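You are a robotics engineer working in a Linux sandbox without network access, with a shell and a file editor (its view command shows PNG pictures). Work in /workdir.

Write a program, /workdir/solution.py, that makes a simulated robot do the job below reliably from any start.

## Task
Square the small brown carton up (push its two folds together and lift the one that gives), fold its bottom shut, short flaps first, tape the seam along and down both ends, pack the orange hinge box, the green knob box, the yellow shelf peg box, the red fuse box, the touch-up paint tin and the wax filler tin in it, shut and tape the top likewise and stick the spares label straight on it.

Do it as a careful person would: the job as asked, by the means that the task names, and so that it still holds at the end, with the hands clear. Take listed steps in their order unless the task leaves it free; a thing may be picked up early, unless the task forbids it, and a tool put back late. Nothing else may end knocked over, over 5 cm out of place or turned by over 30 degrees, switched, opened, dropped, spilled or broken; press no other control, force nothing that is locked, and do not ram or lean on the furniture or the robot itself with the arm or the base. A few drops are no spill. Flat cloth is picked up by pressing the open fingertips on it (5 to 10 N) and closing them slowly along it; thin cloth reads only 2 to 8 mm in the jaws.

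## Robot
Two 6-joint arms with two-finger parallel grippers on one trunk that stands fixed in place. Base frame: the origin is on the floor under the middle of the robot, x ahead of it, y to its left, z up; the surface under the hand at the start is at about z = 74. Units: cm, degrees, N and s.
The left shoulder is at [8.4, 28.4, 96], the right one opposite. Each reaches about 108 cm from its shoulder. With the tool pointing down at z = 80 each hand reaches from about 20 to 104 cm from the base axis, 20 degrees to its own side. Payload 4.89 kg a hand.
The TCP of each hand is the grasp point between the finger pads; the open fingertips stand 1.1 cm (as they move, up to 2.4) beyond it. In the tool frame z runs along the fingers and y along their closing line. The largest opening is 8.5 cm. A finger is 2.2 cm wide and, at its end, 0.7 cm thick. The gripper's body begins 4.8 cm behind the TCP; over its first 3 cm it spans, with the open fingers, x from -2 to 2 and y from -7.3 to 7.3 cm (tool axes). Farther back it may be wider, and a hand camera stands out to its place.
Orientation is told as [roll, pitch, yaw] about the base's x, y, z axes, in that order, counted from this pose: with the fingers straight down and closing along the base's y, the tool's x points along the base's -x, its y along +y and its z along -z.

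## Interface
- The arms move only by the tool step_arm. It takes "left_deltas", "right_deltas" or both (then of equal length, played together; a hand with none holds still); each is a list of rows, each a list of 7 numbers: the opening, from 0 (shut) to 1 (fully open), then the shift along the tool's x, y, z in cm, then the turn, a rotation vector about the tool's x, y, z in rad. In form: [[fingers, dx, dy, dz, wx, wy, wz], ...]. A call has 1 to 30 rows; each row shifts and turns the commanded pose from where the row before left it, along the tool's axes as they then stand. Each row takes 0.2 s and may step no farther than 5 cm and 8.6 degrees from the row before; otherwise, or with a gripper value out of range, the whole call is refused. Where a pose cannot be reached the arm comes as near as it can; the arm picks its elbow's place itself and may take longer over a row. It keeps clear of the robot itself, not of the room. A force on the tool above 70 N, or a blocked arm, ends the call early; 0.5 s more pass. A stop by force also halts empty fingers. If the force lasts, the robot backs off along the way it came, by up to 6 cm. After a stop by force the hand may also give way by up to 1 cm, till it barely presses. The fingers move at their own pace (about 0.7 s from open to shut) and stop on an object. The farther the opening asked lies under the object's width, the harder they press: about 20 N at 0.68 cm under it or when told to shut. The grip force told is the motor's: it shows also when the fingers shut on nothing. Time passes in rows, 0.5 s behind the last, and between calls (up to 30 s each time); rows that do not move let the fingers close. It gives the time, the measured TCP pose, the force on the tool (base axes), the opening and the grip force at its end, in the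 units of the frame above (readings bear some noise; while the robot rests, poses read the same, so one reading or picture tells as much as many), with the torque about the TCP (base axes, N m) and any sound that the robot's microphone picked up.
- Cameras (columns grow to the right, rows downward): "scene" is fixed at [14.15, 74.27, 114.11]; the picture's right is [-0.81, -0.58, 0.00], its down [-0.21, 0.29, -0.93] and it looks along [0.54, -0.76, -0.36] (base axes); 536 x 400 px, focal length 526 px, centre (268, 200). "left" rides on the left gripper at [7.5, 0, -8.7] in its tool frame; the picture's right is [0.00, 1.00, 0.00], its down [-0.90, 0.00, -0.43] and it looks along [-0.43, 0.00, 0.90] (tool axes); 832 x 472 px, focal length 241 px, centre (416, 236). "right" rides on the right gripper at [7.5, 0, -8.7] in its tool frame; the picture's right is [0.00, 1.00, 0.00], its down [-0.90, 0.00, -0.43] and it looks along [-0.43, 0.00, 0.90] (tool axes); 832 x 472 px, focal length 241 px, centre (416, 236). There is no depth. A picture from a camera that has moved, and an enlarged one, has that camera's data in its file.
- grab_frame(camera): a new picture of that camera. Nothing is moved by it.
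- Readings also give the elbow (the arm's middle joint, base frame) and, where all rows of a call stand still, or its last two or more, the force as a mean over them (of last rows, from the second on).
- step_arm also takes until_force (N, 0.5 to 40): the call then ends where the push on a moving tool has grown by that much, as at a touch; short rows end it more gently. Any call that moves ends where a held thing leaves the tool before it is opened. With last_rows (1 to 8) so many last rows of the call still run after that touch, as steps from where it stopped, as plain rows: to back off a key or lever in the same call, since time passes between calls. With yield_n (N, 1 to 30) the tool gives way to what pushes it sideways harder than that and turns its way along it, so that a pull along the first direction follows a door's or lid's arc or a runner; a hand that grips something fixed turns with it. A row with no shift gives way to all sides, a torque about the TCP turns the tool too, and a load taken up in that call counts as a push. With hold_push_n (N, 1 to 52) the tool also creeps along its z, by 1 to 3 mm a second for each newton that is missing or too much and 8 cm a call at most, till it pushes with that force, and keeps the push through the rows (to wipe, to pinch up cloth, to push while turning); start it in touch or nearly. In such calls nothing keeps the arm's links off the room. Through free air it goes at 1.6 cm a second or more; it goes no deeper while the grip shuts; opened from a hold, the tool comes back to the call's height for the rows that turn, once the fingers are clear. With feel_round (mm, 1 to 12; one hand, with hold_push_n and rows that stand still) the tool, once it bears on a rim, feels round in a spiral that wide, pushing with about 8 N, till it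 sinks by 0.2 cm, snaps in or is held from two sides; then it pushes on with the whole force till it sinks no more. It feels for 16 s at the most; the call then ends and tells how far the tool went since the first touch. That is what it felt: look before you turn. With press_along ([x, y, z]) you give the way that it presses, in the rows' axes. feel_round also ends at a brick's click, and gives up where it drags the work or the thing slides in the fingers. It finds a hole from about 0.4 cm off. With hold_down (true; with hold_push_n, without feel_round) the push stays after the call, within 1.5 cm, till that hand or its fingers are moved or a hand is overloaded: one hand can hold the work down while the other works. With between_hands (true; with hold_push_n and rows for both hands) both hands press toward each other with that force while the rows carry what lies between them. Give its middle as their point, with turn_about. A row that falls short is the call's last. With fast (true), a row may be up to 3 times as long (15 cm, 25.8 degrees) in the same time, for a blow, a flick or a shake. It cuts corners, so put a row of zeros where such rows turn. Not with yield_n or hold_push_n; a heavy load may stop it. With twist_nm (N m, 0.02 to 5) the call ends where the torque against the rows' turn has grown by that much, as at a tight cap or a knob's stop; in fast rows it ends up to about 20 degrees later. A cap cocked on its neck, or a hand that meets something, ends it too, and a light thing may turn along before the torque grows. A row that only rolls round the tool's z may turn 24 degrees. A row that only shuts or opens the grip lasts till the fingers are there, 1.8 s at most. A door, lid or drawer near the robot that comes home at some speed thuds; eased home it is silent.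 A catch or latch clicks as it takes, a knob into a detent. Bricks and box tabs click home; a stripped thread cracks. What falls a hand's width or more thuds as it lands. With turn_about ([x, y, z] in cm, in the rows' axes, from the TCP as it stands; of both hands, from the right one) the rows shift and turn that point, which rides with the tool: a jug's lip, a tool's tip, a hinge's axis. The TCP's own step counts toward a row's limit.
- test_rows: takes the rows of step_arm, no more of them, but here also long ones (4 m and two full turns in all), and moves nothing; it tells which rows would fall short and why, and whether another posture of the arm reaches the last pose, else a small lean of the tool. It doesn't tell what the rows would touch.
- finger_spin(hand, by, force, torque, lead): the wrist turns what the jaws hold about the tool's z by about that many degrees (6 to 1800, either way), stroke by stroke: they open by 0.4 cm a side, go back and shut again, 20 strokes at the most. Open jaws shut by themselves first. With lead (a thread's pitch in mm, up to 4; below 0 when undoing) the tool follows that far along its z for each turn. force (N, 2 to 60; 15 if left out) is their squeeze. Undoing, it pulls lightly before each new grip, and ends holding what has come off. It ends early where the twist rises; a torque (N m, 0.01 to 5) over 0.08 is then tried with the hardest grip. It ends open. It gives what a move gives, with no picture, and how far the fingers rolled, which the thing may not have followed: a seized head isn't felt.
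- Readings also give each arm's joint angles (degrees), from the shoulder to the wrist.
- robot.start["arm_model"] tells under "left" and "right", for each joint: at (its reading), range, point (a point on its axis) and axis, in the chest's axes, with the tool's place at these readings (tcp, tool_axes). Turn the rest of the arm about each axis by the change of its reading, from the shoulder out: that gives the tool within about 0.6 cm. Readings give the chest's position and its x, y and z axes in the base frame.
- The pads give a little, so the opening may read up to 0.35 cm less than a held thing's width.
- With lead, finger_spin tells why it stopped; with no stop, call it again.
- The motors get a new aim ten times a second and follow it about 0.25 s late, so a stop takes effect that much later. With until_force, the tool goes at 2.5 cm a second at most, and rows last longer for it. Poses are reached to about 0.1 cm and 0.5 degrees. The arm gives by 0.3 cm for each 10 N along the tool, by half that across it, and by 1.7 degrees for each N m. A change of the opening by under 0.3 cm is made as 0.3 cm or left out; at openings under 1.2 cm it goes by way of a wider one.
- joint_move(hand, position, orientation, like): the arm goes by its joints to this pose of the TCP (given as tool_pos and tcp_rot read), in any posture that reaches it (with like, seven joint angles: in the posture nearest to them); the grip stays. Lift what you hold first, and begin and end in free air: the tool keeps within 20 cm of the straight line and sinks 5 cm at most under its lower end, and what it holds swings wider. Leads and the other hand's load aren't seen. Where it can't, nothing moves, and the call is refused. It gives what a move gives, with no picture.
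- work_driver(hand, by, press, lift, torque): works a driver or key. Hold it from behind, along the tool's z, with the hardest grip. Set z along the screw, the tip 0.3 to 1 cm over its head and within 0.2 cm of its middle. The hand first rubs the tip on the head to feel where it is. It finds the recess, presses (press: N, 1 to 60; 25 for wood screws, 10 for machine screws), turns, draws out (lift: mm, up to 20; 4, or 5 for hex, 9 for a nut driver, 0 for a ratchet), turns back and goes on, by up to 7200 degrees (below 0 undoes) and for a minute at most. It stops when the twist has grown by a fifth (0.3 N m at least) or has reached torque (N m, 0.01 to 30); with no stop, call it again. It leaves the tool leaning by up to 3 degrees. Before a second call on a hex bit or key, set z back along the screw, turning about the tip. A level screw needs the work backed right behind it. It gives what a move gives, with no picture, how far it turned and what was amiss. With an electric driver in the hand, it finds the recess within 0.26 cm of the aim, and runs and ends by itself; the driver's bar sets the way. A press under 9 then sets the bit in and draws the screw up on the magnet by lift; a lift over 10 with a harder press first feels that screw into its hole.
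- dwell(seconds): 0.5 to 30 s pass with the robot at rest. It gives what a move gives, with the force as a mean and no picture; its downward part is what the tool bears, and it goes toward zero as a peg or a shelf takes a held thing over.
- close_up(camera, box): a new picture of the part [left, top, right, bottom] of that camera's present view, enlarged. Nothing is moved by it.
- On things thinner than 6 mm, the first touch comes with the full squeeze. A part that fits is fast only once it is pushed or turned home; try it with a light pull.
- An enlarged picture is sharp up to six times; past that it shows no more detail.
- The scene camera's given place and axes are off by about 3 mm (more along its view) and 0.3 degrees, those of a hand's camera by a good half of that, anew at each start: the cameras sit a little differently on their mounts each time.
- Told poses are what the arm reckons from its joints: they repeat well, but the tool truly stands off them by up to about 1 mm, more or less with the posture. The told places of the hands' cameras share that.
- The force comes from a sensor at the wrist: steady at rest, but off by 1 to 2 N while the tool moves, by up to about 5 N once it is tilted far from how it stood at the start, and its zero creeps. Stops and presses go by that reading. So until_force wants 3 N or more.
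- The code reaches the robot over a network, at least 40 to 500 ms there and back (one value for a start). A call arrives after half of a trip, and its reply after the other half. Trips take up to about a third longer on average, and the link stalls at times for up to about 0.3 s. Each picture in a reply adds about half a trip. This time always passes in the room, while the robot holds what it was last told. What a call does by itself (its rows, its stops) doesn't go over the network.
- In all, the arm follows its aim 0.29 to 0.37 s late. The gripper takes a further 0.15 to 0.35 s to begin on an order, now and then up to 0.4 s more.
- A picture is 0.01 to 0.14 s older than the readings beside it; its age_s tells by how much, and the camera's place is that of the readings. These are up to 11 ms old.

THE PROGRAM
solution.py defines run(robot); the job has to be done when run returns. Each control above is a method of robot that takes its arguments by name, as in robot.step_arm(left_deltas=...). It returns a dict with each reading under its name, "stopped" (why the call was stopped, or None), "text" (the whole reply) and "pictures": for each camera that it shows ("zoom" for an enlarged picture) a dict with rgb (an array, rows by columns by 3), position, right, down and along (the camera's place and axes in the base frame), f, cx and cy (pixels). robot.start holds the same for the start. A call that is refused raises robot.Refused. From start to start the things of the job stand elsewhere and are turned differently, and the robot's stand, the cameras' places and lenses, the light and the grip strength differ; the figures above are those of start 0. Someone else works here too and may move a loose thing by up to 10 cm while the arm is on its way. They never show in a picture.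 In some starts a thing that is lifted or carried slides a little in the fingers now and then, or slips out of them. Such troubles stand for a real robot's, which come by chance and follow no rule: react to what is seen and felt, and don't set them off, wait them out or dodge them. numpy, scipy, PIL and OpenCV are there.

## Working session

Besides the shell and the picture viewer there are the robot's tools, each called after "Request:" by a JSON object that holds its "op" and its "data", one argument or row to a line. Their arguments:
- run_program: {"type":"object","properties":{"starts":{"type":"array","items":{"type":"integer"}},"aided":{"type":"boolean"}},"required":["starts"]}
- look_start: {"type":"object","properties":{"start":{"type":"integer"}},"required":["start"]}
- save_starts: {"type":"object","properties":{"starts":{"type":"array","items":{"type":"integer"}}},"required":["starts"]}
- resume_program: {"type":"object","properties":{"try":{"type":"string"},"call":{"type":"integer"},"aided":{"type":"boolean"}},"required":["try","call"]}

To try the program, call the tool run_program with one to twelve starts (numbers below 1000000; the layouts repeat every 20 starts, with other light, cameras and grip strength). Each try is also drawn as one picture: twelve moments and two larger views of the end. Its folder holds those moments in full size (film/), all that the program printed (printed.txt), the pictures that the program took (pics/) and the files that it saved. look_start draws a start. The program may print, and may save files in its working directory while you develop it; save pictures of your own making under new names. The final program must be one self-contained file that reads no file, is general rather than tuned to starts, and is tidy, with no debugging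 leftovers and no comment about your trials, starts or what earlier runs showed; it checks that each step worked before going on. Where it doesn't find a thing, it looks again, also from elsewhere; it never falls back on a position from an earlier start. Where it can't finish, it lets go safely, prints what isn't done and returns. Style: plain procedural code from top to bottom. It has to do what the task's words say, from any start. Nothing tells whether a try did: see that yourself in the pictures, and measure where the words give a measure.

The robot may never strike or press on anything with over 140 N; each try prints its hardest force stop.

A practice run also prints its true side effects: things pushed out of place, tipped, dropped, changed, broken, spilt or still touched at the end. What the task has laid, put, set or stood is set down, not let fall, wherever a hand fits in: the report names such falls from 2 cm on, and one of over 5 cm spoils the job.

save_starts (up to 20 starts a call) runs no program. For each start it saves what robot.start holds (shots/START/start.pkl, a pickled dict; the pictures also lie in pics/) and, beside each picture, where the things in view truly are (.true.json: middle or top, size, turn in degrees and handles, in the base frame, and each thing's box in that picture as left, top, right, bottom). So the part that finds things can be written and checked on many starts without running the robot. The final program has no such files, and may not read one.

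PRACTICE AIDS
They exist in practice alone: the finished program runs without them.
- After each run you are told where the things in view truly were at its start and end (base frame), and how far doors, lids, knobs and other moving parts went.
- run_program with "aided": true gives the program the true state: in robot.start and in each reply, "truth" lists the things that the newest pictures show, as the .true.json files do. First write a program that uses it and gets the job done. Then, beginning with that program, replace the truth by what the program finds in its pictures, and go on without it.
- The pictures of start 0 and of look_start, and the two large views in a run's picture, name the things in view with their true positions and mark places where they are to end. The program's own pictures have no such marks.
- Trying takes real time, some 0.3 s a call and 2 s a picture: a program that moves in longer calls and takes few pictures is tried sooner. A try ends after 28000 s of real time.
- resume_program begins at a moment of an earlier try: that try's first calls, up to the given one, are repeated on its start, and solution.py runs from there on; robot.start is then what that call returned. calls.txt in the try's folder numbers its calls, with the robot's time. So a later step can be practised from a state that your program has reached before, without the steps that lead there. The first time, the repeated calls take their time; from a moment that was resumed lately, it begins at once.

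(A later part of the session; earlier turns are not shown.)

```bash
cd /workdir && cat src/e_pack.py
```

```text
# ---------------------------------------------------------------- packing

# For each item in turn: its place along the seam, the item it rests on, and the hand's way of setting it down:
# the side of its camera, its lean to that side, and its tilt toward a long wall (the knuckles stay in the middle).
# The middle of the carton is filled highest, since the short flaps have to swing down at the ends.
PACKING = {
    "wax filler tin": (7.5, None, -1, 25, 0),
    "yellow shelf peg box": (-7.45, None, 1, 25, 9),
    "orange hinge box": (0, None, 1, 0, -17),
    "green knob box": (0, None, 1, 0, 17),
    "red fuse box": (0, "green knob box", 1, 0, 19),
    "touch-up paint tin": (0, "orange hinge box", 1, 0, -19),
}
FLOOR = 2 * CARDBOARD
GENTLE = vec(0.3, 0.62, 0.94)          # openings under an item's width; the full grip would crush the boxes
KNUCKLES = 8.2                         # behind the TCP
ITEM_VIEWS = [(70, 32, 122), (56, 42, 118), (78, 12, 116), (78, 50, 114), (66, -4, 122)]


def wrist_housings(pose):
    """The middles of the left arm's last joints and of the forearm's end."""
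    offset = wrist_offset("left", pose)
    aside = unit(np.cross(Z, offset))
    back = unit(np.cross(aside, pose[1][:, 2]))
    spots = [back * b + aside * a for b, a in ((0, 0), (10, 0), (10, 6), (10, 13))]
    return SHOULDER["left"] + offset + np.array(spots + [spots[-1] + np.cross(Z, aside) * 10 + Z])


def fly(point, R):
    """Takes the left hand over everything to above a point."""
    height = TABLE + 24
    if S["left"][0][2] < height - 0.3:
        travel(left=drawn_in("left", (np.r_[S["left"][0][:2], height], S["left"][1])), speed=3)
    swivel("left", drawn_in("left", (np.r_[point[:2], max(point[2], height)], R)))


def item_photo():
    """A picture from the left hand with the carton, the gun and the label blanked out."""
    picture = photo("left")
    gun = block((-7, 26), (-5, 9), (0, 6))
    for place, corners in ((S["carton"], standing(0, 0) * 1.05), (S["gun"], gun), (S["label"], block((-7, 9), (-6, 6), (0, 8)))):
        points = world(place, corners)
        if ((points - picture["position"]) @ picture["along"]).min() > 1:
            hidden = np.zeros(picture["free"].shape, np.uint8)
            cv2.fillConvexPoly(hidden, cv2.convexHull(np.int32(np.clip(project(picture, points), -1e4, 1e4))), 1)
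            picture["free"] &= hidden == 0
    return picture


def find_items(names):
    """Looks over the table, from one place after the other, until these items are found."""
    set_opening(left=8.5)
    for name in names:
        S["items"].pop(name, None)
    for view in ITEM_VIEWS:
        fly(vec(*view), rot(Y, -8) @ DOWN)
        picture = item_photo()
        for name in names:
            if name not in S["items"]:
                place = see_item(picture, name, (S["backdrop"] > 1.5) * (PLAN_Y > S["gun"][1]), exact=True)
                if place is not None:
                    S["items"][name] = place
        if all(name in S["items"] for name in names):
            return


def item_room(name):
    """A plan of the distance to the carton and to the other items on the table."""
    others = sum(paint(item_corners(other), place) for other, place in S["items"].items() if other != name)
    return cv2.distanceTransform(np.uint8(others + paint(standing(0, 0), S["carton"]) == 0), cv2.DIST_L2, 5) * GRID


def handiness(room):
    """A plan of how good each spot on the table is for picking an item up from it."""
    x, y = np.meshgrid(PLAN_X, PLAN_Y, indexing="ij")
    amiss = np.maximum(S["carton"][1] + 23 - y, 0) + np.maximum(S["edge"] + 7 - x, 0) + np.maximum(x - 88, 0)
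    return np.minimum(room, 10) + 0.5 * np.minimum(S["backdrop"], 12) - 0.05 * np.hypot(x - S["edge"] - 18, y - 35) - 2 * amiss


def overreach(pose):
    return max(np.linalg.norm(wrist_offset("left", moved(pose, Z * 5))) - REACH, 0)


def misfit(pose, opening, room):
    """How badly the left hand fits at that pose, between the carton, the other items and the backdrop."""
    points = hand_outline(pose, opening)
    carton = min(carton_gap(points), carton_gap(wrist_housings(pose)) - 5)
    items = np.where(points[:, 2] < TABLE + 4.6, on_plan(room, points), 1)
    return (20 * max(1.0 - carton, 0) + 12 * max(0.5 - items.min(), 0) + (items == 0).sum()
            + 10 * max(1.2 - on_plan(S["backdrop"], points).min(), 0) + 30 * overreach(pose))


def slanted(R, slants):
    """That orientation, slanted by these angles to all sides."""
    return [rot(rot(Z, side) @ X, slant) @ R for side in range(0, 360, 45) for slant in slants]


def grasp_pose(name, place, R, span):
    """The hand's pose to take an item where it is `span` wide."""
    height = ITEMS[name][0][2]
    tip = max(0.55 + 1.1 * abs(R[2, 0]) + (span / 2 + 1.2) * abs(R[2, 1]), height - 2.2)
    middle = (tip + height) / 2
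    beyond = np.sqrt(5.7 ** 2 - (span / 2 - 0.5) ** 2) - 3.25
    return world(place, (0, 0, middle)) + R[:, 2] * ((tip - middle) / R[2, 2] - beyond), R


def choose_grasp(name):
    """The best way to take an item: (orientation relative to the item, span, whether it suits the packing)."""
    size, is_round, _ = ITEMS[name]
    place, lean, room = S["items"][name], PACKING[name][3], item_room(name)
    ways = []
    for angle in range(0, 360, 15 if is_round else 90):
        span = size[1] if angle % 180 == 0 else size[0]
        out = rot(Z, place[2] + angle) @ X
        if span < 7.5 and out[0] < 0.7:
            if span < 6:
                ways.append((leaning(out, lean), span, True, 0.3 * out[0] - 0.5 * span * (lean > 0) + 0.5 * span * (lean == 0)))
            for R in slanted(leaning(out, 0), (5, 14, 22)):
                ways.append((R, span, False, 7 + 0.3 * out[0] + 0.2 * span + 6 * abs(R[2, 1]) * span / size[2]))
    return min(ways, key=lambda way: way[3] + misfit(grasp_pose(name, place, *way[:2]), min(way[1] + 2.2, 8.5), room))[:3]


def drag_item(name):
    """Presses on an item with shut fingers and draws it to where it is easier to take."""
    size, room, place = ITEMS[name][0], item_room(name), S["items"].pop(name)
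    top, handy, clear = world(place, Z * size[2]), handiness(room), np.minimum(room, S["backdrop"])

    def merit(angle):
        """Sideways is best, since an item that stands on its narrow side then topples flat."""
        path = world(place, np.outer((4.5, 9), rot(Z, angle) @ X))
        return on_plan(handy, path)[1] + 8 * min(on_plan(clear, path).min() - size[0] / 2, 0) + 5 * abs(sin(angle))

    way = rot(Z, place[2] + max(range(0, 360, 15), key=merit)) @ X * 9
    poses = [(top + Z * (np.abs(R[2, :2]) @ (1.1, 0.7)) - R[:, 2] * 2.4, R)
             for angle in range(60, 301, 30) for R in slanted(leaning(rot(Z, angle) @ X, 0), (10, 22, 33, 43))]
    pose = min(poses, key=lambda p: misfit(p, 0, room) + misfit(moved(p, way), 0, room) + 6 * p[1][2, 2] + p[1][0, 0])
    set_opening(left=0)
    fly(*pose)
    travel(left=moved(pose, Z * (size[0] - size[2] + 1)))
    if go(left=moved(pose, -Z * 0.8), speed=0.2, until_force=3.5):
        go(left=moved(S["left"], -Z * 0.25))
        go(left=moved(S["left"], way), speed=0.5, until_force=15)


def see_in_carton(name):
    """The middle of an item that lies anyhow in the open carton, and its heading; or None."""
    size, is_round, colour = ITEMS[name]
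    heights, sights = np.arange(FLOOR + size[2] / 2, 8, 0.2), []
    set_opening(left=8.5)
    for across in (-5, 5):
        fly(world(S["carton"], (across, -2, 24)), leaning(rot(Z, S["carton"][2]) @ Y, 0))
        picture = photo("left")
        own = like(picture, colour) * (1 - like(picture, CARD)) * ramp(picture["light"], -2.4, -1.8)
        pale = ramp(picture["saturation"], 0.28, 0.18) * ramp(picture["light"], -1.5, -1)
        amount, spot = peak(mean_near(plan(picture, own, 3), size[0] / 2) * paint(standing(0, 0), S["carton"]))
        if amount < 0.07:
            return None
        place = match(picture, np.maximum(own, pale), item_corners(name) + Z * (3 - size[2] / 2),
                      [0] if is_round else range(0, 180, 6), spot, around(spot, 3.5))[1]
        ray = world(place, Z * 3) - picture["position"]
        sights.append(world(place, Z * 3) + np.outer(heights - 3, ray / ray[2]))
    return np.mean(sights, 0)[np.linalg.norm(sights[0] - sights[1], axis=1).argmin()], place[2]


def fish_out(name):
    """Takes an item that has fallen into the carton out again. Tells whether it could."""
    size, is_round, _ = ITEMS[name]
    used = []

    def cost(way):
        (p, R), span, skew = way
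        points = (hand_outline((p, R), span + 1.4) - world(S["carton"], (0, 0, 0))) @ rot(Z, S["carton"][2])
        gaps = ((WIDE, LONG) - np.abs(points[:, :2])).min(1) - CARDBOARD + 0.3 * np.maximum(points[:, 2] - shut_top(), 0)
        return (2 * max(0.3 - gaps[points[:, 2] < shut_top() + FLAP].min(), 0) + 0.1 * span + 0.05 * skew
                + 3 * abs(R[2, 1]) + R[2, 2] + sum((R[:, 1] @ axis) ** 8 for axis in used))

    for attempt in range(4):
        seen = see_in_carton(name)
        if seen is None:
            return False
        tip, ways = seen[0] - Z * 0.6, []
        for angle in range(0, 360, 15):
            out, skew = rot(Z, seen[1] + angle) @ X, 0 if is_round else abs(wrap(angle, 90))
            span = size[1] if abs(wrap(angle, 180)) < 45 else size[0]
            if out[0] < 0.7 and skew < 20 and span < 7.5:
                ways += [((tip - R[:, 2] * 2, R), span, skew) for R in slanted(leaning(out, 0), (4, 12, 20, 28))]
        pose, span, _ = min(ways, key=cost)
        used.append(pose[1][:, 1])
        near = moved(pose, Z * 2 - pose[1][:, 2] * 2)
        set_opening(left=span + 1.4)
        fly(*near)
        if not go(left=near, until_force=8):
            go(left=pose, speed=0.3, until_force=5)
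        deep_enough = S["left"][0][2] < pose[0][2] + 1
        if deep_enough and grasp("left", name, size[2] - 0.5, span + 1, np.arange(span + 0.7, size[2] - 1, -0.32)):
            S["load", "left"].update(span=span, foot=pose[1].T @ (seen[0] - Z * size[2] / 2 - S["left"][0]))
            travel(left=near, speed=1, slack=4)
            return True
        travel(left=near, speed=1.5, slack=4)
    return False


def take_item(name):
    """Picks an item up and notes where its foot is in the tool frame. Tells whether the hold suits the packing."""
    missed = 0
    for attempt in range(10):
        just_found = name not in S["items"]
        if just_found:
            find_items([name])
        if name not in S["items"]:
            if name in S["lost"] and fish_out(name):
                return False
            break
        guess = S["items"][name]
        R, span, suits = choose_grasp(name)
        above = drawn_in("left", moved(grasp_pose(name, guess, R, span), Z * 9))
        set_opening(left=span + 2.2)
        fly(*above)
        travel(left=above)
        place = see_item(item_photo(), name, around(guess, 13), exact=attempt < 3)
        if place is None and just_found and carton_gap(world(guess, [(0, 0, 0)])) < 12:
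            place = guess                  # the carton hides it from here
        if place is None:
            del S["items"][name]
            continue
        S["items"][name] = place
        turned = 0 if ITEMS[name][1] else wrap(place[2] - guess[2], 180)
        if np.linalg.norm(place[:2] - guess[:2]) > 1.2 or abs(turned) > 12:
            continue
        pose = grasp_pose(name, place, rot(Z, turned) @ R, span)
        if overreach(pose) > 1 or missed > 1:
            drag_item(name)
            missed = 0
            continue
        travel(left=moved(pose, Z * 4))
        blocked = go(left=pose, speed=1, until_force=5) and S["left"][0][2] > pose[0][2] + 0.4
        if not blocked and grasp("left", name, span - 0.5, span + (0.4 if suits else 1.3), span - GENTLE):
            del S["items"][name]
            S["load", "left"].update(span=span, foot=pose[1].T @ (world(place, (0, 0, 0)) - measured("left")[0]) * vec(1, 0, 1))
            travel(left=drawn_in("left", moved(pose, Z * 6)), speed=1.5)
            return suits
        missed += 1
    raise Failed(f"the {name} could not be picked up")


def lower(pose, by_way_of=()):
    """Lowers the held item until it is borne. Tells how far above that pose this was."""
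    if not play(left=[*by_way_of, moved(pose, Z * 1.5)], until_force=7):
        go(left=moved(pose, -Z * 0.8), speed=0.2, until_force=3.5)
    return S["left"][0][2] - pose[0][2]


def bring_nearer():
    """Sets the held item down at a roomy place in easy reach."""
    name, foot, span = (S["load", "left"][key] for key in ("name", "foot", "span"))
    spot, roll = peak(handiness(item_room(name)))[1], wrist_roll("left", S["left"])
    R = rot(Z, np.clip(roll, -80, 80) - roll) @ S["left"][1]
    pose = np.r_[spot, TABLE] - R @ foot, R
    fly(*pose)
    travel(left=moved(pose, Z * 6))
    lower(pose)
    grip("left", span + 2)
    S["items"][name] = np.r_[spot, np.degrees(np.arctan2(R[1, 1], R[0, 1])) + 90 + 90 * (span != ITEMS[name][0][1])]


def put_in():
    """Carries the held item over the flaps, upright, and sets it down in the carton."""
    name, foot, span = (S["load", "left"][key] for key in ("name", "foot", "span"))
    along, base, side, lean, tilt = PACKING[name]
    height = FLOOR + (ITEMS[base][0][2] if base else 0) + span / 2 * sin(abs(tilt))
    upright = leaning(Y * side, lean)
    R = rot(Y, -tilt) @ upright
    tcp = vec(KNUCKLES * sin(tilt), along, height) - R @ foot * vec(0, 1, 1)
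    for attempt, nudge in enumerate((0, 0.5, -0.5, 0)):
        look_at_carton([standing(0, 0)], ["right"], shift=8)
        turn = rot(Z, S["carton"][2])
        pose = world(S["carton"], tcp + Y * nudge), turn @ R
        fly(pose[0], turn @ upright)
        early = lower(pose, [moved(pose, Z * (14 - height))])
        if early < (1.2 if attempt < 3 else 3.2):
            grip("left", span + 0.7)
            travel(left=moved(S["left"], -pose[1][:, 2] * 0.8 + Z * 1.5), speed=1)
            travel(left=moved(pose, Z * (TABLE + 24 - pose[0][2])), speed=2.5)
            return
        fly(pose[0] + Y * 20, turn @ upright)
    raise Failed(f"the {name} would not go into the carton")


def pack():
    look_at_carton([standing(0, 0)])
    travel(right=watch_pose("right", 18, 8))
    find_items([name for name in PACKING if name not in S["packed"]])
    for name in PACKING:
        if name in S["packed"]:
            continue
        for attempt in range(4):
            if take_item(name):
                break
            bring_nearer()
        else:
            raise Failed(f"there was no room to take the {name}")
        put_in()
        S["packed"].add(name)
```

```bash
cd /workdir && for s in 25 22 34; do echo == $s; grep -E "DROP|PLAN|PUSH|see_in|fish|drag|FAILED|see_item|not done|blocked" runs/062_start$s/log.txt | cut -c1-170 | head -70; done
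```

```text
== 25
  #253 see_item wax t0 err -0.10,0.11,0.00
  #253 see_item yel t0 err -0.06,0.23,1.07
  #253 see_item ora t0 err -0.31,0.10,0.85
  #253 see_item gre t0 err -0.06,0.07,0.63
  #253 see_item red t0 err -0.17,0.12,0.98
  #253 see_item tou t0 err -0.45,0.24,0.00
PUSH OUT orange hinge box 102.9910608665937
  #259 drag_item ora to 110.2,40.3,80.0 F -2.8,2.8,7.1
  #266 see_item wax t0 err -0.09,0.10,0.00
  #266 see_item yel t0 err -0.02,0.18,0.07
  #266 see_item ora t0 err -0.30,0.13,-0.05
  #266 see_item gre t0 err -0.04,0.05,0.81
  #266 see_item red t0 err -0.16,0.10,0.96
  #266 see_item tou t0 err -0.46,0.16,0.00
  #269 see_item wax t0 err -0.12,0.05,0.00
PLAN {np.str_('yellow shelf peg box'): 'in', np.str_('touch-up paint tin'): 'in', 'orange hinge box': 'table'}
  #287 see_item yel t0 err -0.08,0.11,0.46
DROP in yellow shelf peg box call 293
FAILED #294 Failed('rig')
  #306 see_item yel None
  #306 see_item ora t0 err -0.27,0.10,-0.41
  #306 see_item gre t0 err -0.01,0.05,0.71
  #306 see_item red t0 err -0.15,0.07,0.59
  #306 see_item tou t0 err -0.46,0.19,0.00
  #308 see_item yel None
  #310 see_item yel None
  #312 see_item yel None
  #314 see_item yel None
  #316 see_item yel None
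  #318 see_item yel None
  #320 see_item yel None
  #322 see_item yel None
  #324 see_item yel None
  #328 see_in_carton yel None  TRUE yel -0.3,-1.5,1.9 y-83 t4
  #328 fish_out yel False w 8.53 F 0
FAILED #328 Failed('the yellow shelf peg box could not be picked up')
  #340 see_item yel None
  #340 see_item ora t0 err -0.26,0.15,-0.27
  #340 see_item gre t0 err -0.04,0.08,0.25
  #340 see_item red t0 err -0.17,0.12,1.04
  #340 see_item tou t0 err -0.45,0.27,0.00
  #342 see_item yel None
  #344 see_item yel None
  #346 see_item yel None
  #348 see_item yel None
  #350 see_item yel None
  #352 see_item yel None
  #354 see_item yel None
  #356 see_item yel None
  #358 see_item yel None
  #362 see_in_carton yel None  TRUE yel -0.3,-1.4,1.9 y-83 t4
  #362 fish_out yel False w 8.53 F 0
FAILED #362 Failed('the yellow shelf peg box could not be picked up')
  #374 see_item yel None
  #374 see_item ora t0 err -0.31,0.13,-0.45
  #374 see_item gre t0 err -0.04,0.06,0.64
  #374 see_item red t0 err -0.16,0.08,0.95
  #374 see_item tou t0 err -0.47,0.22,0.00
  #376 see_item yel None
  #378 see_item yel None
  #380 see_item yel None
  #382 see_item yel None
  #384 see_item yel None
  #386 see_item yel None
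  #388 see_item yel None
  #390 see_item yel None
  #392 see_item yel None
  #396 see_in_carton yel None  TRUE yel -0.3,-1.5,1.9 y-83 t4
  #396 fish_out yel False w 8.53 F 0
FAILED #396 Failed('the yellow shelf peg box could not be picked up')
== 22
  #261 see_item wax t0 err 0.06,-0.25,0.00
  #261 see_item yel t0 err -0.03,-0.34,1.47
  #261 see_item ora t0 err 0.07,-0.34,0.39
  #261 see_item gre t0 err 0.03,-0.13,0.75
  #261 see_item red t0 err -0.06,-0.27,0.07
  #261 see_item tou t0 err -0.22,-0.27,0.00
PUSH OUT wax filler tin 98.06427265356892
  #266 drag_item wax to 105.4,42.3,79.0 F -3.4,0.1,5.8
  #273 see_item wax t0 err 0.11,-0.28,0.00
  #273 see_item yel t0 err -0.01,-0.35,1.17
  #273 see_item ora t0 err 0.07,-0.36,0.64
  #273 see_item gre t0 err 0.03,-0.12,0.21
  #273 see_item red t0 err -0.04,-0.27,0.47
  #273 see_item tou t0 err -0.17,-0.32,0.00
  #276 see_item wax t0 err -0.10,-0.17,0.00
PLAN {np.str_('touch-up paint tin'): 'in', np.str_('green knob box'): 'in', 'yellow shelf peg box': 'table', 'orange hinge box': 'table'}
  #293 see_item yel t0 err 0.16,0.01,-0.14
  #303 see_item yel t0 err 0.17,0.01,-0.11
  #313 see_item yel t0 err 0.15,-0.01,0.36
  #319 drag_item yel to 89.7,14.0,79.2 F -1.0,-0.1,5.1
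  #322 see_item yel t0 err -0.08,-0.33,1.60
  #325 see_item yel t0 err -0.08,-0.10,0.16
  #339 see_item yel t0 err 0.11,-0.09,-0.58
DROP table yellow shelf peg box call 348
FAILED #349 Failed('rig')
  #361 see_item yel t0 err 0.05,-0.26,0.86
  #361 see_item ora t0 err 0.06,-0.34,0.21
  #361 see_item gre t0 err 0.02,-0.18,0.53
  #361 see_item red t0 err -0.04,-0.30,0.29
  #361 see_item tou t0 err -0.21,-0.30,0.00
  #364 see_item yel t0 err -0.10,-0.11,0.13
  #380 see_item ora t0 err 0.03,-0.08,-0.38
DROP table orange hinge box call 387
FAILED #388 Failed('rig')
  #400 see_item ora t0 err -0.04,-0.16,0.06
  #400 see_item gre t0 err 0.01,-0.13,0.59
  #400 see_item red t0 err -0.07,-0.25,-0.20
  #400 see_item tou t0 err -0.22,-0.25,0.00
  #403 see_item ora t0 err -0.06,-0.14,0.12
  #419 see_item gre t0 err 0.07,-0.12,-0.08
DROP in green knob box call 425
FAILED #426 Failed('rig')
  #438 see_item gre None
  #438 see_item red t0 err -0.06,-0.29,0.14
  #438 see_item tou t0 err -0.20,-0.25,0.00
  #440 see_item gre None
  #442 see_item gre None
  #444 see_item gre None
  #446 see_item gre None
  #448 see_item gre None
  #450 see_item gre None
  #452 see_item gre None
  #454 see_item gre None
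  #456 see_item gre None
  #460 see_in_carton gre 3.4,3.6,2.5 h72  TRUE gre 3.6,3.4,2.5 y-108 t90
  #471 see_in_carton gre 3.4,3.6,2.5 h72  TRUE gre 3.5,3.5,2.5 y-108 t90
  #480 see_in_carton gre 2.9,3.9,2.5 h72  TRUE gre 3.0,3.8,2.5 y-106 t90
  #489 see_in_carton gre 2.9,4.1,2.5 h72  TRUE gre 3.0,3.8,2.5 y-108 t90
  #493 fish_out gre False w 8.50 F 0
FAILED #493 Failed('the green knob box could not be picked up')
  #505 see_item gre None
  #505 see_item red t0 err -0.08,-0.25,0.07
  #505 see_item tou t0 err -0.21,-0.29,0.00
  #507 see_item gre None
  #509 see_item gre None
  #511 see_item gre None
  #513 see_item gre None
  #515 see_item gre None
  #517 see_item gre None
  #519 see_item gre None
== 34
FAILED #212 Failed('the tape gun slipped out of the fingers')
  #233 drag_gun w 0.0 F 18
  #278 see_item wax t0 err 0.13,0.23,0.00
  #278 see_item yel t0 err 0.13,0.14,0.93
  #278 see_item ora t0 err 0.26,0.19,0.46
  #278 see_item gre t0 err 0.07,0.11,0.70
  #278 see_item red t0 err 0.24,0.09,-0.68
  #278 see_item tou t0 err -0.17,0.18,0.00
  #284 see_item wax t0 err 0.16,0.21,0.00
  #284 see_item yel t0 err 0.15,0.13,0.33
  #284 see_item ora t0 err 0.31,0.18,0.14
  #284 see_item gre t0 err 0.10,0.13,0.29
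  #284 see_item red t0 err 0.23,0.12,-0.03
  #284 see_item tou t0 err -0.09,0.24,0.00
  #287 see_item wax t0 err 0.12,0.11,0.00
PLAN {np.str_('green knob box'): 'in', np.str_('touch-up paint tin'): 'in', 'yellow shelf peg box': 'table', 'orange hinge box': 'table'}
  #305 see_item yel t0 err 0.09,-0.06,0.76
DROP table yellow shelf peg box call 312
FAILED #313 Failed('rig')
  #325 see_item yel t0 err 0.15,0.06,0.81
  #325 see_item ora t0 err 0.27,0.16,0.18
  #325 see_item gre t0 err 0.11,0.10,0.34
  #325 see_item red t0 err 0.23,0.12,-0.33
  #325 see_item tou t0 err -0.22,0.23,0.00
  #328 see_item yel t0 err 0.09,-0.02,0.34
  #346 see_item ora t0 err -0.09,0.11,-0.05
   #353 stop: stopped in row 4 (left hand): the arm was blocked (hand on s
FAILED #353 Failed('a hand did not get to its place (stopped in row 4 (left hand): the arm was blocked (hand on something outside); the commanded pose is now the measured
  #371 see_item ora t0 err 0.16,0.06,0.35
  #371 see_item gre t0 err 0.08,0.18,0.48
  #371 see_item red t0 err 0.22,0.13,1.06
  #371 see_item tou t0 err -0.17,0.30,0.00
  #374 see_item ora t0 err 0.11,0.05,0.23
  #390 see_item gre t0 err 0.11,-0.03,0.38
DROP in green knob box call 396
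FAILED #397 Failed('rig')
  #409 see_item gre None
  #409 see_item red t0 err 0.25,0.09,0.65
  #409 see_item tou t0 err -0.17,0.12,0.00
  #411 see_item gre None
  #413 see_item gre None
  #415 see_item gre None
  #417 see_item gre None
  #419 see_item gre None
  #421 see_item gre None
  #423 see_item gre None
  #425 see_item gre None
  #427 see_item gre None
  #431 see_in_carton gre 2.6,0.6,3.1 h-90  TRUE gre 2.5,0.5,2.4 y95 t90
  #440 see_in_carton gre 2.8,0.4,2.9 h-90  TRUE gre 2.8,0.4,2.4 y96 t90
  #448 see_in_carton gre 1.9,0.6,3.7 h-84  TRUE gre 1.9,0.6,2.4 y98 t90
  #457 see_in_carton gre 2.2,0.6,3.7 h-84  TRUE gre 2.2,0.6,2.4 y98 t90
  #461 fish_out gre False w 8.53 F 0
FAILED #461 Failed('the green knob box could not be picked up')
  #473 see_item gre None
  #473 see_item red t0 err 0.26,0.09,-0.80
  #473 see_item tou t0 err -0.16,0.17,0.00
  #475 see_item gre None
  #477 see_item gre None
  #479 see_item gre None
  #481 see_item gre None
  #483 see_item gre None
  #485 see_item gre None
  #487 see_item gre None
  #489 see_item gre None
  #491 see_item gre None
  #495 see_in_carton gre 2.8,0.3,2.5 h-78  TRUE gre 2.8,0.4,2.4 y98 t90
  #504 see_in_carton gre 1.6,0.7,3.1 h-78  TRUE gre 1.7,0.7,2.4 y100 t90
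  #513 see_in_carton gre 2.5,0.6,2.5 h-78  TRUE gre 2.6,0.7,2.4 y100 t90
  #522 see_in_carton gre 2.8,0.6,2.5 h-78  TRUE gre 2.7,0.7,2.4 y101 t90
```

```bash
cd /workdir && cat src/a_core.py src/z_run.py; cat tmp_exp.py
```

```text
"""Set up a flat carton, close and tape its bottom, pack it, close and tape its top and label it.

Lengths are in cm, angles in degrees. A pose is (position, 3x3 orientation) in the base frame.
A place is (x, y, heading). In the carton's own frame, y runs along the seam and x across it.
"""
import itertools

import cv2
import numpy as np
from scipy.spatial.transform import Rotation

X, Y, Z = np.eye(3)
DOWN = np.diag([-1.0, 1.0, -1.0])      # fingers down, closing along y, camera toward the robot
HANDS = ("left", "right")
SIDE = {"left": 1, "right": -1}
TABLE = 74.0
SHOULDER = {hand: np.array([8, 41.6 * side, 95.5]) for hand, side in SIDE.items()}
REACH = 87.5                           # from the shoulder to the wrist
WRIST = 24.4                           # from the wrist to the TCP

S = {}                                 # the robot, its last reply, the commanded poses, what was found


class Failed(Exception):
    """A step that could not be made to work."""


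# ---------------------------------------------------------------- geometry

def vec(*a):
    return np.array(a, float)


def unit(v):
    return np.asarray(v, float) / np.linalg.norm(v)


def rot(axis, angle):
    return Rotation.from_rotvec(unit(axis) * np.radians(angle)).as_matrix()


def sin(angle):
    return np.sin(np.radians(angle))


def cos(angle):
    return np.cos(np.radians(angle))


def wrap(angle, period=360):
    return (angle + period / 2) % period - period / 2


def world(place, points):
    """Points given in the frame of a place on the table (z above the table), in the base frame."""
    return np.asarray(points, float) @ rot(Z, place[2]).T + vec(place[0], place[1], TABLE)


def block(xs, ys, zs):
    return np.array([(x, y, z) for x in xs for y in ys for z in zs], float)


def drum(x, y, radius, zs):
    return np.array([(x + radius * cos(a), y + radius * sin(a), z) for a in range(0, 360, 12) for z in zs])


def leaning(out, lean, up=Z):
    """Fingers along -up, the hand leaning toward `out`, the camera on that side."""
    z = -(up * cos(lean) + out * sin(lean))
    x = unit(out - z * (z @ out))
    return np.column_stack([x, np.cross(z, x), z])


def moved(pose, shift):
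    return pose[0] + shift, pose[1]


def between(a, b, n):
    turn = Rotation.from_matrix(a[1].T @ b[1]).as_rotvec()
    return [(a[0] + (b[0] - a[0]) * k / n, a[1] @ Rotation.from_rotvec(turn * k / n).as_matrix())
            for k in range(1, n + 1)]


def steps(a, b, length, angle):
    turn = np.degrees(Rotation.from_matrix(a[1].T @ b[1]).magnitude())
    return max(1, int(np.ceil(max(np.linalg.norm(b[0] - a[0]) / length, turn / angle) - 1e-6)))


def hand_outline(pose, opening):
    """Points on the gripper."""
    y = opening / 2
    points = np.vstack([block((-1.1, 0, 1.1), (-y - 0.7, y + 0.7), (2,)), block((-1.1, 1.1), (-y - 1.3, y + 1.3), (-1,)),
                        block((-1.9, 1.9), (-7.2, 7.2), (-5.5, -9)), block((9.4,), (-2.2, 2.2), (-7.3, -10.5)),
                        block((-6.6,), (-2, 2), (-8, -13)), drum(0, 0, 5.5, (-17,))])
    return pose[0] + points @ pose[1].T


def box_gap(place, sizes, points):
    """How near these points come to a box on the table, given by its half length, half width and height."""
    outside = np.abs((points - world(place, (0, 0, 0))) @ rot(Z, place[2])) - sizes
    return (np.linalg.norm(np.maximum(outside, 0), axis=1) + np.minimum(outside.max(1), 0)).min()


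def wrist_offset(hand, pose):
    return pose[0] - WRIST * pose[1][:, 2] - SHOULDER[hand]


def leaned_in(hand, pose):
    """The pose, leaned toward the shoulder as far as the arm's reach needs it."""
    offset = wrist_offset(hand, pose)
    axis = np.cross(pose[1][:, 2], unit(offset))
    return pose[0], rot(axis, np.degrees(max(np.linalg.norm(offset) - REACH, 0) / WRIST / np.linalg.norm(axis))) @ pose[1]


def drawn_in(hand, pose):
    """The pose, shifted toward the shoulder as far as the arm's reach needs it."""
    offset = wrist_offset(hand, pose)
    most = np.sqrt(REACH ** 2 - offset[2] ** 2)
    return moved(pose, np.r_[offset[:2], 0] * min(most / np.hypot(*offset[:2]) - 1, 0))


# ---------------------------------------------------------------- motion

def measured(hand):
    reply = S["reply"]
    turn = Rotation.from_euler("xyz", reply[hand + "_tcp_rot"], degrees=True).as_matrix()
    return np.array(reply[hand + "_tool_pos"], float), turn @ DOWN


def width(hand):
    return S["reply"][hand + "_width"]


def grip_force(hand):
    return S["reply"][hand + "_gripper_force"]


def tare(*hands):
    for hand in hands:
        S["zero", hand] = np.array(S["reply"][hand + "_force"], float)


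def force(hand):
    return np.array(S["reply"][hand + "_force"], float) - S["zero", hand]


def begin(robot):
    S.clear()
    S.update(robot=robot, reply=robot.start, items={}, packed=set(), lost=set())
    for hand in HANDS:
        S[hand] = measured(hand)
        S["opening", hand], S["load", hand] = min(8.5, width(hand)), None
    tare(*HANDS)


def play(left=None, right=None, **options):
    """Take the hands through lists of poses, together. Tells why the robot stopped, if it did."""
    paths = {hand: list(path) for hand, path in zip(HANDS, (left, right)) if path is not None}
    fine = {hand: [] for hand in paths}
    for i in range(max(map(len, paths.values()))):
        legs = {hand: (fine[hand][-1] if i else S[hand], path[min(i, len(path) - 1)]) for hand, path in paths.items()}
        n = max(steps(a, b, 4.8, 8.4) for a, b in legs.values())
        for hand, (a, b) in legs.items():
            fine[hand] += between(a, b, n)
    for first in range(0, len(fine[hand]), 30):
        rows = {}
        for hand, path in fine.items():
            rows[hand + "_deltas"] = []
            for p, R in path[first:first + 30]:
                p0, R0 = S[hand]
                row = np.r_[S["opening", hand] / 8.5, R0.T @ (p - p0), Rotation.from_matrix(R0.T @ R).as_rotvec()]
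                rows[hand + "_deltas"].append(row.tolist())
                S[hand] = p, R
        S["reply"] = S["robot"].step_arm(**rows, **options)
        for hand in HANDS:
            if S["load", hand] and (width(hand) < S["load", hand]["least"] or grip_force(hand) < 2.5):
                name, S["load", hand] = S["load", hand]["name"], None
                S["lost"].add(name)
                raise Failed(f"the {name} slipped out of the fingers")
        if S["reply"]["stopped"]:
            for hand in HANDS:
                S[hand] = measured(hand)
            return S["reply"]["stopped"]
    return None


def go(left=None, right=None, speed=4.0, turn=8.0, **options):
    """Straight moves to poses, at so many cm and degrees a row."""
    goals = {hand: pose for hand, pose in zip(HANDS, (left, right)) if pose is not None}
    n = max(steps(S[hand], pose, speed, turn) for hand, pose in goals.items())
    return play(**{hand: between(S[hand], pose, n) for hand, pose in goals.items()}, **options)


def travel(left=None, right=None, speed=4.0, turn=8.0, slack=0.8):
    """Straight moves that have to arrive. What the hands miss by is made good by their next move."""
    goals = {hand: pose for hand, pose in zip(HANDS, (left, right)) if pose is not None}
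    for attempt in range(3):
        stop = go(**goals, speed=speed, turn=turn)
        for hand in goals:
            if steps(S[hand], measured(hand), 0.25, 0.7) > 1:
                S[hand] = measured(hand)
        if not stop and all(np.linalg.norm(S[hand][0] - pose[0]) < slack for hand, pose in goals.items()):
            return
        if stop and "left the tool" not in stop:
            break
    raise Failed(f"a hand did not get to its place ({stop or 'out of reach'})")


def set_opening(**openings):
    """The openings, in cm, that the next rows ask for."""
    for hand, opening in openings.items():
        S["opening", hand] = float(np.clip(opening, 0, 8.5))


def grip(hand, opening):
    S["load", hand] = None
    set_opening(**{hand: opening})
    play(**{hand: [S[hand]]})


def grasp(hand, name, least, most, openings=(0,)):
    """Closes on a thing of about that width, through these openings, until it is held firmly.

    From then on, every move checks that it is still there."""
    before = S["opening", hand]
    for opening in openings:
        grip(hand, opening)
        if grip_force(hand) > 8:
            break
    if least < width(hand) < most and grip_force(hand) > 6:
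        S["load", hand] = dict(name=name, least=least - 0.3)
        return True
    grip(hand, before)
    return False


def wrist_roll(hand, pose):
    """About how far the last joint is turned from its middle, where the camera faces the robot."""
    offset = wrist_offset(hand, pose)
    arm = np.degrees(np.arctan2(offset[1], offset[0]) + SIDE[hand] * np.arcsin(13.3 / np.hypot(*offset[:2])))
    return wrap(np.degrees(np.arctan2(pose[1][1, 1], pose[1][0, 1])) - 90 - arm)


def swivel(hand, goal):
    """A move in which the hand turns about the vertical the way that its last joint allows."""
    first, last = wrist_roll(hand, S[hand]), wrist_roll(hand, goal)
    if abs(last - first) > 110:
        half = (last - first) / 2
        middle = between((S[hand][0], rot(Z, half) @ S[hand][1]), (goal[0], rot(Z, -half) @ goal[1]), 2)[0]
        travel(**{hand: drawn_in(hand, middle)}, slack=4)
    travel(**{hand: goal}, slack=4)


def raise_hands(z, hands=HANDS):
    goals = {hand: leaned_in(hand, moved(S[hand], Z * (z - S[hand][0][2]))) for hand in hands if S[hand][0][2] < z - 0.1}
    if goals:
        travel(**goals, slack=4)


# ---------------------------------------------------------------- the job

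# What to do, and how often it may be begun.
STEPS = [
    ("find the things", survey, 2),
    ("square the carton up", square_up, 2),
    ("stand it bottom up", stand_bottom_up, 1),
    ("fold the bottom shut", fold_flaps, 2),
    ("tape the bottom", tape_seam, 8),
    ("stand it upright", turn_upright, 1),
    ("pack it", pack, 10),
    ("fold the top shut", fold_flaps, 2),
    ("tape the top", tape_seam, 8),
    ("stick the label on", stick_label, 1),
]


def let_go():
    """Sets down whatever the hands hold and takes them clear."""
    for hand in HANDS:
        S[hand] = measured(hand)
    if S["load", "right"]:
        go(right=moved(S["right"], 3 * (Z - Y)), speed=1, until_force=15)
    raise_hands(TABLE + 32)
    for hand, put_away in (("right", put_gun_back), ("left", bring_nearer)):
        if S["load", hand] and tried(put_away) and S["load", hand]:
            go(**{hand: moved(S[hand], Z * (TABLE - S[hand][0][2]))}, speed=1.5, until_force=6)
            grip(hand, 6.5)
    raise_hands(TABLE + 36)
    for hand in HANDS:
        grip(hand, 8.5)
        swivel(hand, (vec(60, 4 + 28 * SIDE[hand], TABLE + 38), DOWN))


def tried(step):
    """Runs a step. Returns what went wrong, if anything did."""
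    try:
        step()
    except (Failed, S["robot"].Refused) as trouble:
        return str(trouble)
    return None


def run(robot):
    begin(robot)
    for number, (name, step, tries) in enumerate(STEPS):
        for attempt in range(tries):
            trouble = tried(step)
            if trouble is None:
                break
            print(f"Trouble at the step '{name}': {trouble}.")
            tried(let_go)
        else:
            print("Not done: " + "; ".join(name for name, _, _ in STEPS[number:]) + ".")
            return
    tried(let_go)
    print("The carton is packed, taped and labelled.")
    if not S["gun in place"]:
        print("Not done: the tape gun is not back in its place.")

# test rig: one item is let go over the carton, orange and yellow are tumbled on the table
_put=put_in
def put_in():
    name=S["load","left"]["name"]
    g=D.setdefault('g',np.random.default_rng(int(abs(S['carton'][0]*1e4+S['carton'][1]*1e3))))
    if 'plan' not in D: D['plan']={n:'in' for n in g.choice(list(PACKING),2,replace=False)}; [D['plan'].setdefault(n,'table') for n in list(PACKING)[1:3]]; L('PLAN',D['plan'])
    how=D['plan'].pop(name,None)
    if not how: return _put()
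    along,base,side,lean,tilt=PACKING[name]; keep=S["load","left"]
    if how=='in': fly(world(S['carton'],(g.uniform(-2.5,2.5),g.uniform(min(along,0),6.5),0)),rot(Z,S['carton'][2]+g.uniform(-25,25))@leaning(Y*side,lean))
    else:
        spot=peak(handiness(item_room(name)))[1]; R=rot(Z,g.uniform(-60,60))@(rot(X,60)@DOWN if keep['span']==ITEMS[name][0][1] else rot(Y,-35)@DOWN@rot(Y,-25))
        fly(np.r_[spot,0],R); travel(left=(np.r_[spot,TABLE+8],R),slack=4)
    L('DROP',how,name,'call',D['n']); grip('left',keep['span']+2); S['lost'].add(name)
    raise Failed('rig')
STEPS[6]=('pack it',pack,9)
def pack_():
    if 'far' not in D:
        D['far']=1; look_at_carton([standing(0,0)]); travel(right=watch_pose("right",18,8)); find_items(list(PACKING))
        n=max(S['items'],key=lambda n:S['items'][n][0]); x=S['items'][n][0]
        if x>94:
            h=handiness; globals()['handiness']=lambda room:-5*np.abs(PLAN_X[:,None]-x-9)+0*PLAN_Y
            try: L('PUSH OUT',n,x); drag_item(n)
            finally: globals()['handiness']=h
    pack()
STEPS[6]=('pack it',pack_,9)
```

```bash
cd /workdir && diff src_060/e_pack.py src/e_pack.py | grep '^<' ; grep -n "lost" src_060/*.py src/*.py; cat ed.py mk.py
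```

```text
<     """A plan of the distance to the other items on the table."""
<     taken = sum((paint(item_corners(other), place) for other, place in S["items"].items() if other != name), paint(standing(0, 0), S["carton"]))
<     return cv2.distanceTransform(np.uint8(taken == 0), cv2.DIST_L2, 5) * GRID
<             for side, slant in itertools.product(range(0, 360, 45), (5, 14, 22)):
<                 R = rot(rot(Z, side) @ X, slant) @ leaning(out, 0)
<     def cost(way):
<         pose = grasp_pose(name, place, *way[:2])
<         points = hand_outline(pose, min(way[1] + 2.2, 8.5))
<         carton = min(carton_gap(points), carton_gap(wrist_housings(pose)) - 5)
<         items = sample(room, cells(points[points[:, 2] < TABLE + 4.6])[None] + 0.5)
<         backdrop = sample(S["backdrop"], cells(points)[None] + 0.5).min()
<         return (way[3] + 20 * max(1.0 - carton, 0) + 12 * max(0.5 - items.min(), 0) + 10 * (items == 0).mean()
<                 + 10 * max(1.2 - backdrop, 0) + 30 * max(np.linalg.norm(wrist_offset("left", moved(pose, Z * 5))) - REACH, 0))
<     return min(ways, key=cost)[:3]
<     for attempt in range(6):
<             if name not in S["items"]:
<                 break
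<         travel(left=moved(pose, Z * 4))
<         if go(left=pose, speed=1, until_force=5) and S["left"][0][2] > pose[0][2] + 0.4:
<         if grasp("left", name, span - 0.5, span + (0.4 if suits else 1.3), span - GENTLE):
<     x, y = np.meshgrid(PLAN_X, PLAN_Y, indexing="ij")
<     score = (np.minimum(item_room(name), 10) + 0.5 * np.minimum(S["backdrop"], 12) - 0.05 * np.hypot(x - S["edge"] - 18, y - 35)
<              - 2 * np.maximum(S["carton"][1] + 23 - y, 0) - 2 * np.maximum(S["edge"] + 7 - x, 0) - 2 * np.maximum(x - 88, 0))
<     spot, roll = peak(score)[1], wrist_roll("left", S["left"])
< def fell_in(name):
<     """Whether an item that is nowhere on the table left the fingers over the open carton."""
<     if name in S["items"] or name not in S["lost"]:
<         return False
<     return (np.abs((S["lost"][name] - world(S["carton"], (0, 0, 0))) @ rot(Z, S["carton"][2]))[:2] < (WIDE, LONG)).all()
< 
< 
<         if name not in S["packed"] and not fell_in(name):
<             for attempt in range(4):
<                 if take_item(name):
<                     break
<                 bring_nearer()
<             else:
<                 raise Failed(f"there was no room to take the {name}")
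<             put_in()
src_060/a_core.py:149:    S.update(robot=robot, reply=robot.start, items={}, packed=set(), lost={})
src_060/a_core.py:177:                lost, S["load", hand] = S["load", hand], None
src_060/a_core.py:178:                S["lost"][lost["name"]] = measured(hand)[0]
src_060/a_core.py:179:                raise Failed(f"the {lost['name']} slipped out of the fingers")
src_060/d_close.py:120:    if "tape gun" in S["lost"]:
src_060/d_close.py:226:            S["lost"].pop("tape gun", None)
src_060/d_close.py:387:        if not S["gun in place"] and "tape gun" not in S["lost"]:
src_060/e_pack.py:195:    if name in S["items"] or name not in S["lost"]:
src_060/e_pack.py:197:    return (np.abs((S["lost"][name] - world(S["carton"], (0, 0, 0))) @ rot(Z, S["carton"][2]))[:2] < (WIDE, LONG)).all()
src/a_core.py:149:    S.update(robot=robot, reply=robot.start, items={}, packed=set(), lost=set())
src/a_core.py:178:                S["lost"].add(name)
src/d_close.py:120:    if "tape gun" in S["lost"]:
src/d_close.py:226:            S["lost"].discard("tape gun")
src/d_close.py:388:        if not S["gun in place"] and "tape gun" not in S["lost"]:
src/e_pack.py:213:            if name in S["lost"] and fish_out(name):
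def sub(f,a,b,n=1):
    s=open(f).read(); assert s.count(a)>=1,(f,a); open(f,'w').write(s.replace(a,b) if n==0 else s.replace(a,b,n))
def cut(f,a,b,new):
    s=open(f).read(); i=s.index(a); j=len(s) if b is None else s.index(b,i); open(f,'w').write(s[:i]+new+s[j:])
A,B,C,Dd,Ee,Ff,Zz=('/workdir/src/'+x for x in('a_core.py','b_see.py','c_square.py','d_close.py','e_pack.py','f_label.py','z_run.py'))
"""mk.py final | mk.py LAST [FIRST RUN[_N],RUN.. [@CALL]] [v] [x] -> solution.py   (x: append tmp_exp.py)"""
import numpy as np,sys,glob,pickle,base64,zlib,os
src=''.join(open(f).read() for f in sorted(glob.glob('/workdir/src/*.py')))
a=[x for x in sys.argv[1:] if x not in('v','x') and x[0]!='@']; at=[int(x[1:]) for x in sys.argv if x[0]=='@']
if a[0]!='final':
    st=''; first=0
    if len(a)>1:
        first=int(a[1][0]); tag=a[1][1:] or first; ss=[]
        for r in a[2].split(','):
          r=r.split('_')
          for d in glob.glob(f'/workdir/runs/{int(r[0]):03d}_start'+(r[1] if r[1:] else '*')):
            if not os.path.exists(f'{d}/state{tag}.pkl'): continue
            s=pickle.load(open(f'{d}/state{tag}.pkl','rb'))
            if at: s={k:v for k,v in s.items() if k not in('left','right') and k[0]!='opening'}; s['n']=at[0]
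            s['packed']=set(s.get('packed',())); s['lost']=set(s['lost'])
            if 'gun' in s: s['gun']=s['gun'][:3]; s['gun home']=s.get('gun home',s['gun'])[:3]
            s.setdefault('gun in place','tape gun' not in s['lost'])
            for k in('room','backdrop'):
                if k in s: s[k]=(s[k]*4).round()/4
            ss.append(s); print('resume',d[9:],'call',s['n'])
        st=base64.b64encode(zlib.compress(pickle.dumps(ss))).decode()
    src+=open('/workdir/dev.py').read()+open('/workdir/hooks.py').read()+f"\nFIRST={first}; LAST={a[0]}; VERB={'v' in sys.argv}; STATE='{st}'\n"
    if 'x' in sys.argv: src+=open('/workdir/tmp_exp.py').read()
open('/workdir/solution.py','w').write(src); compile(src,'s','exec')
```

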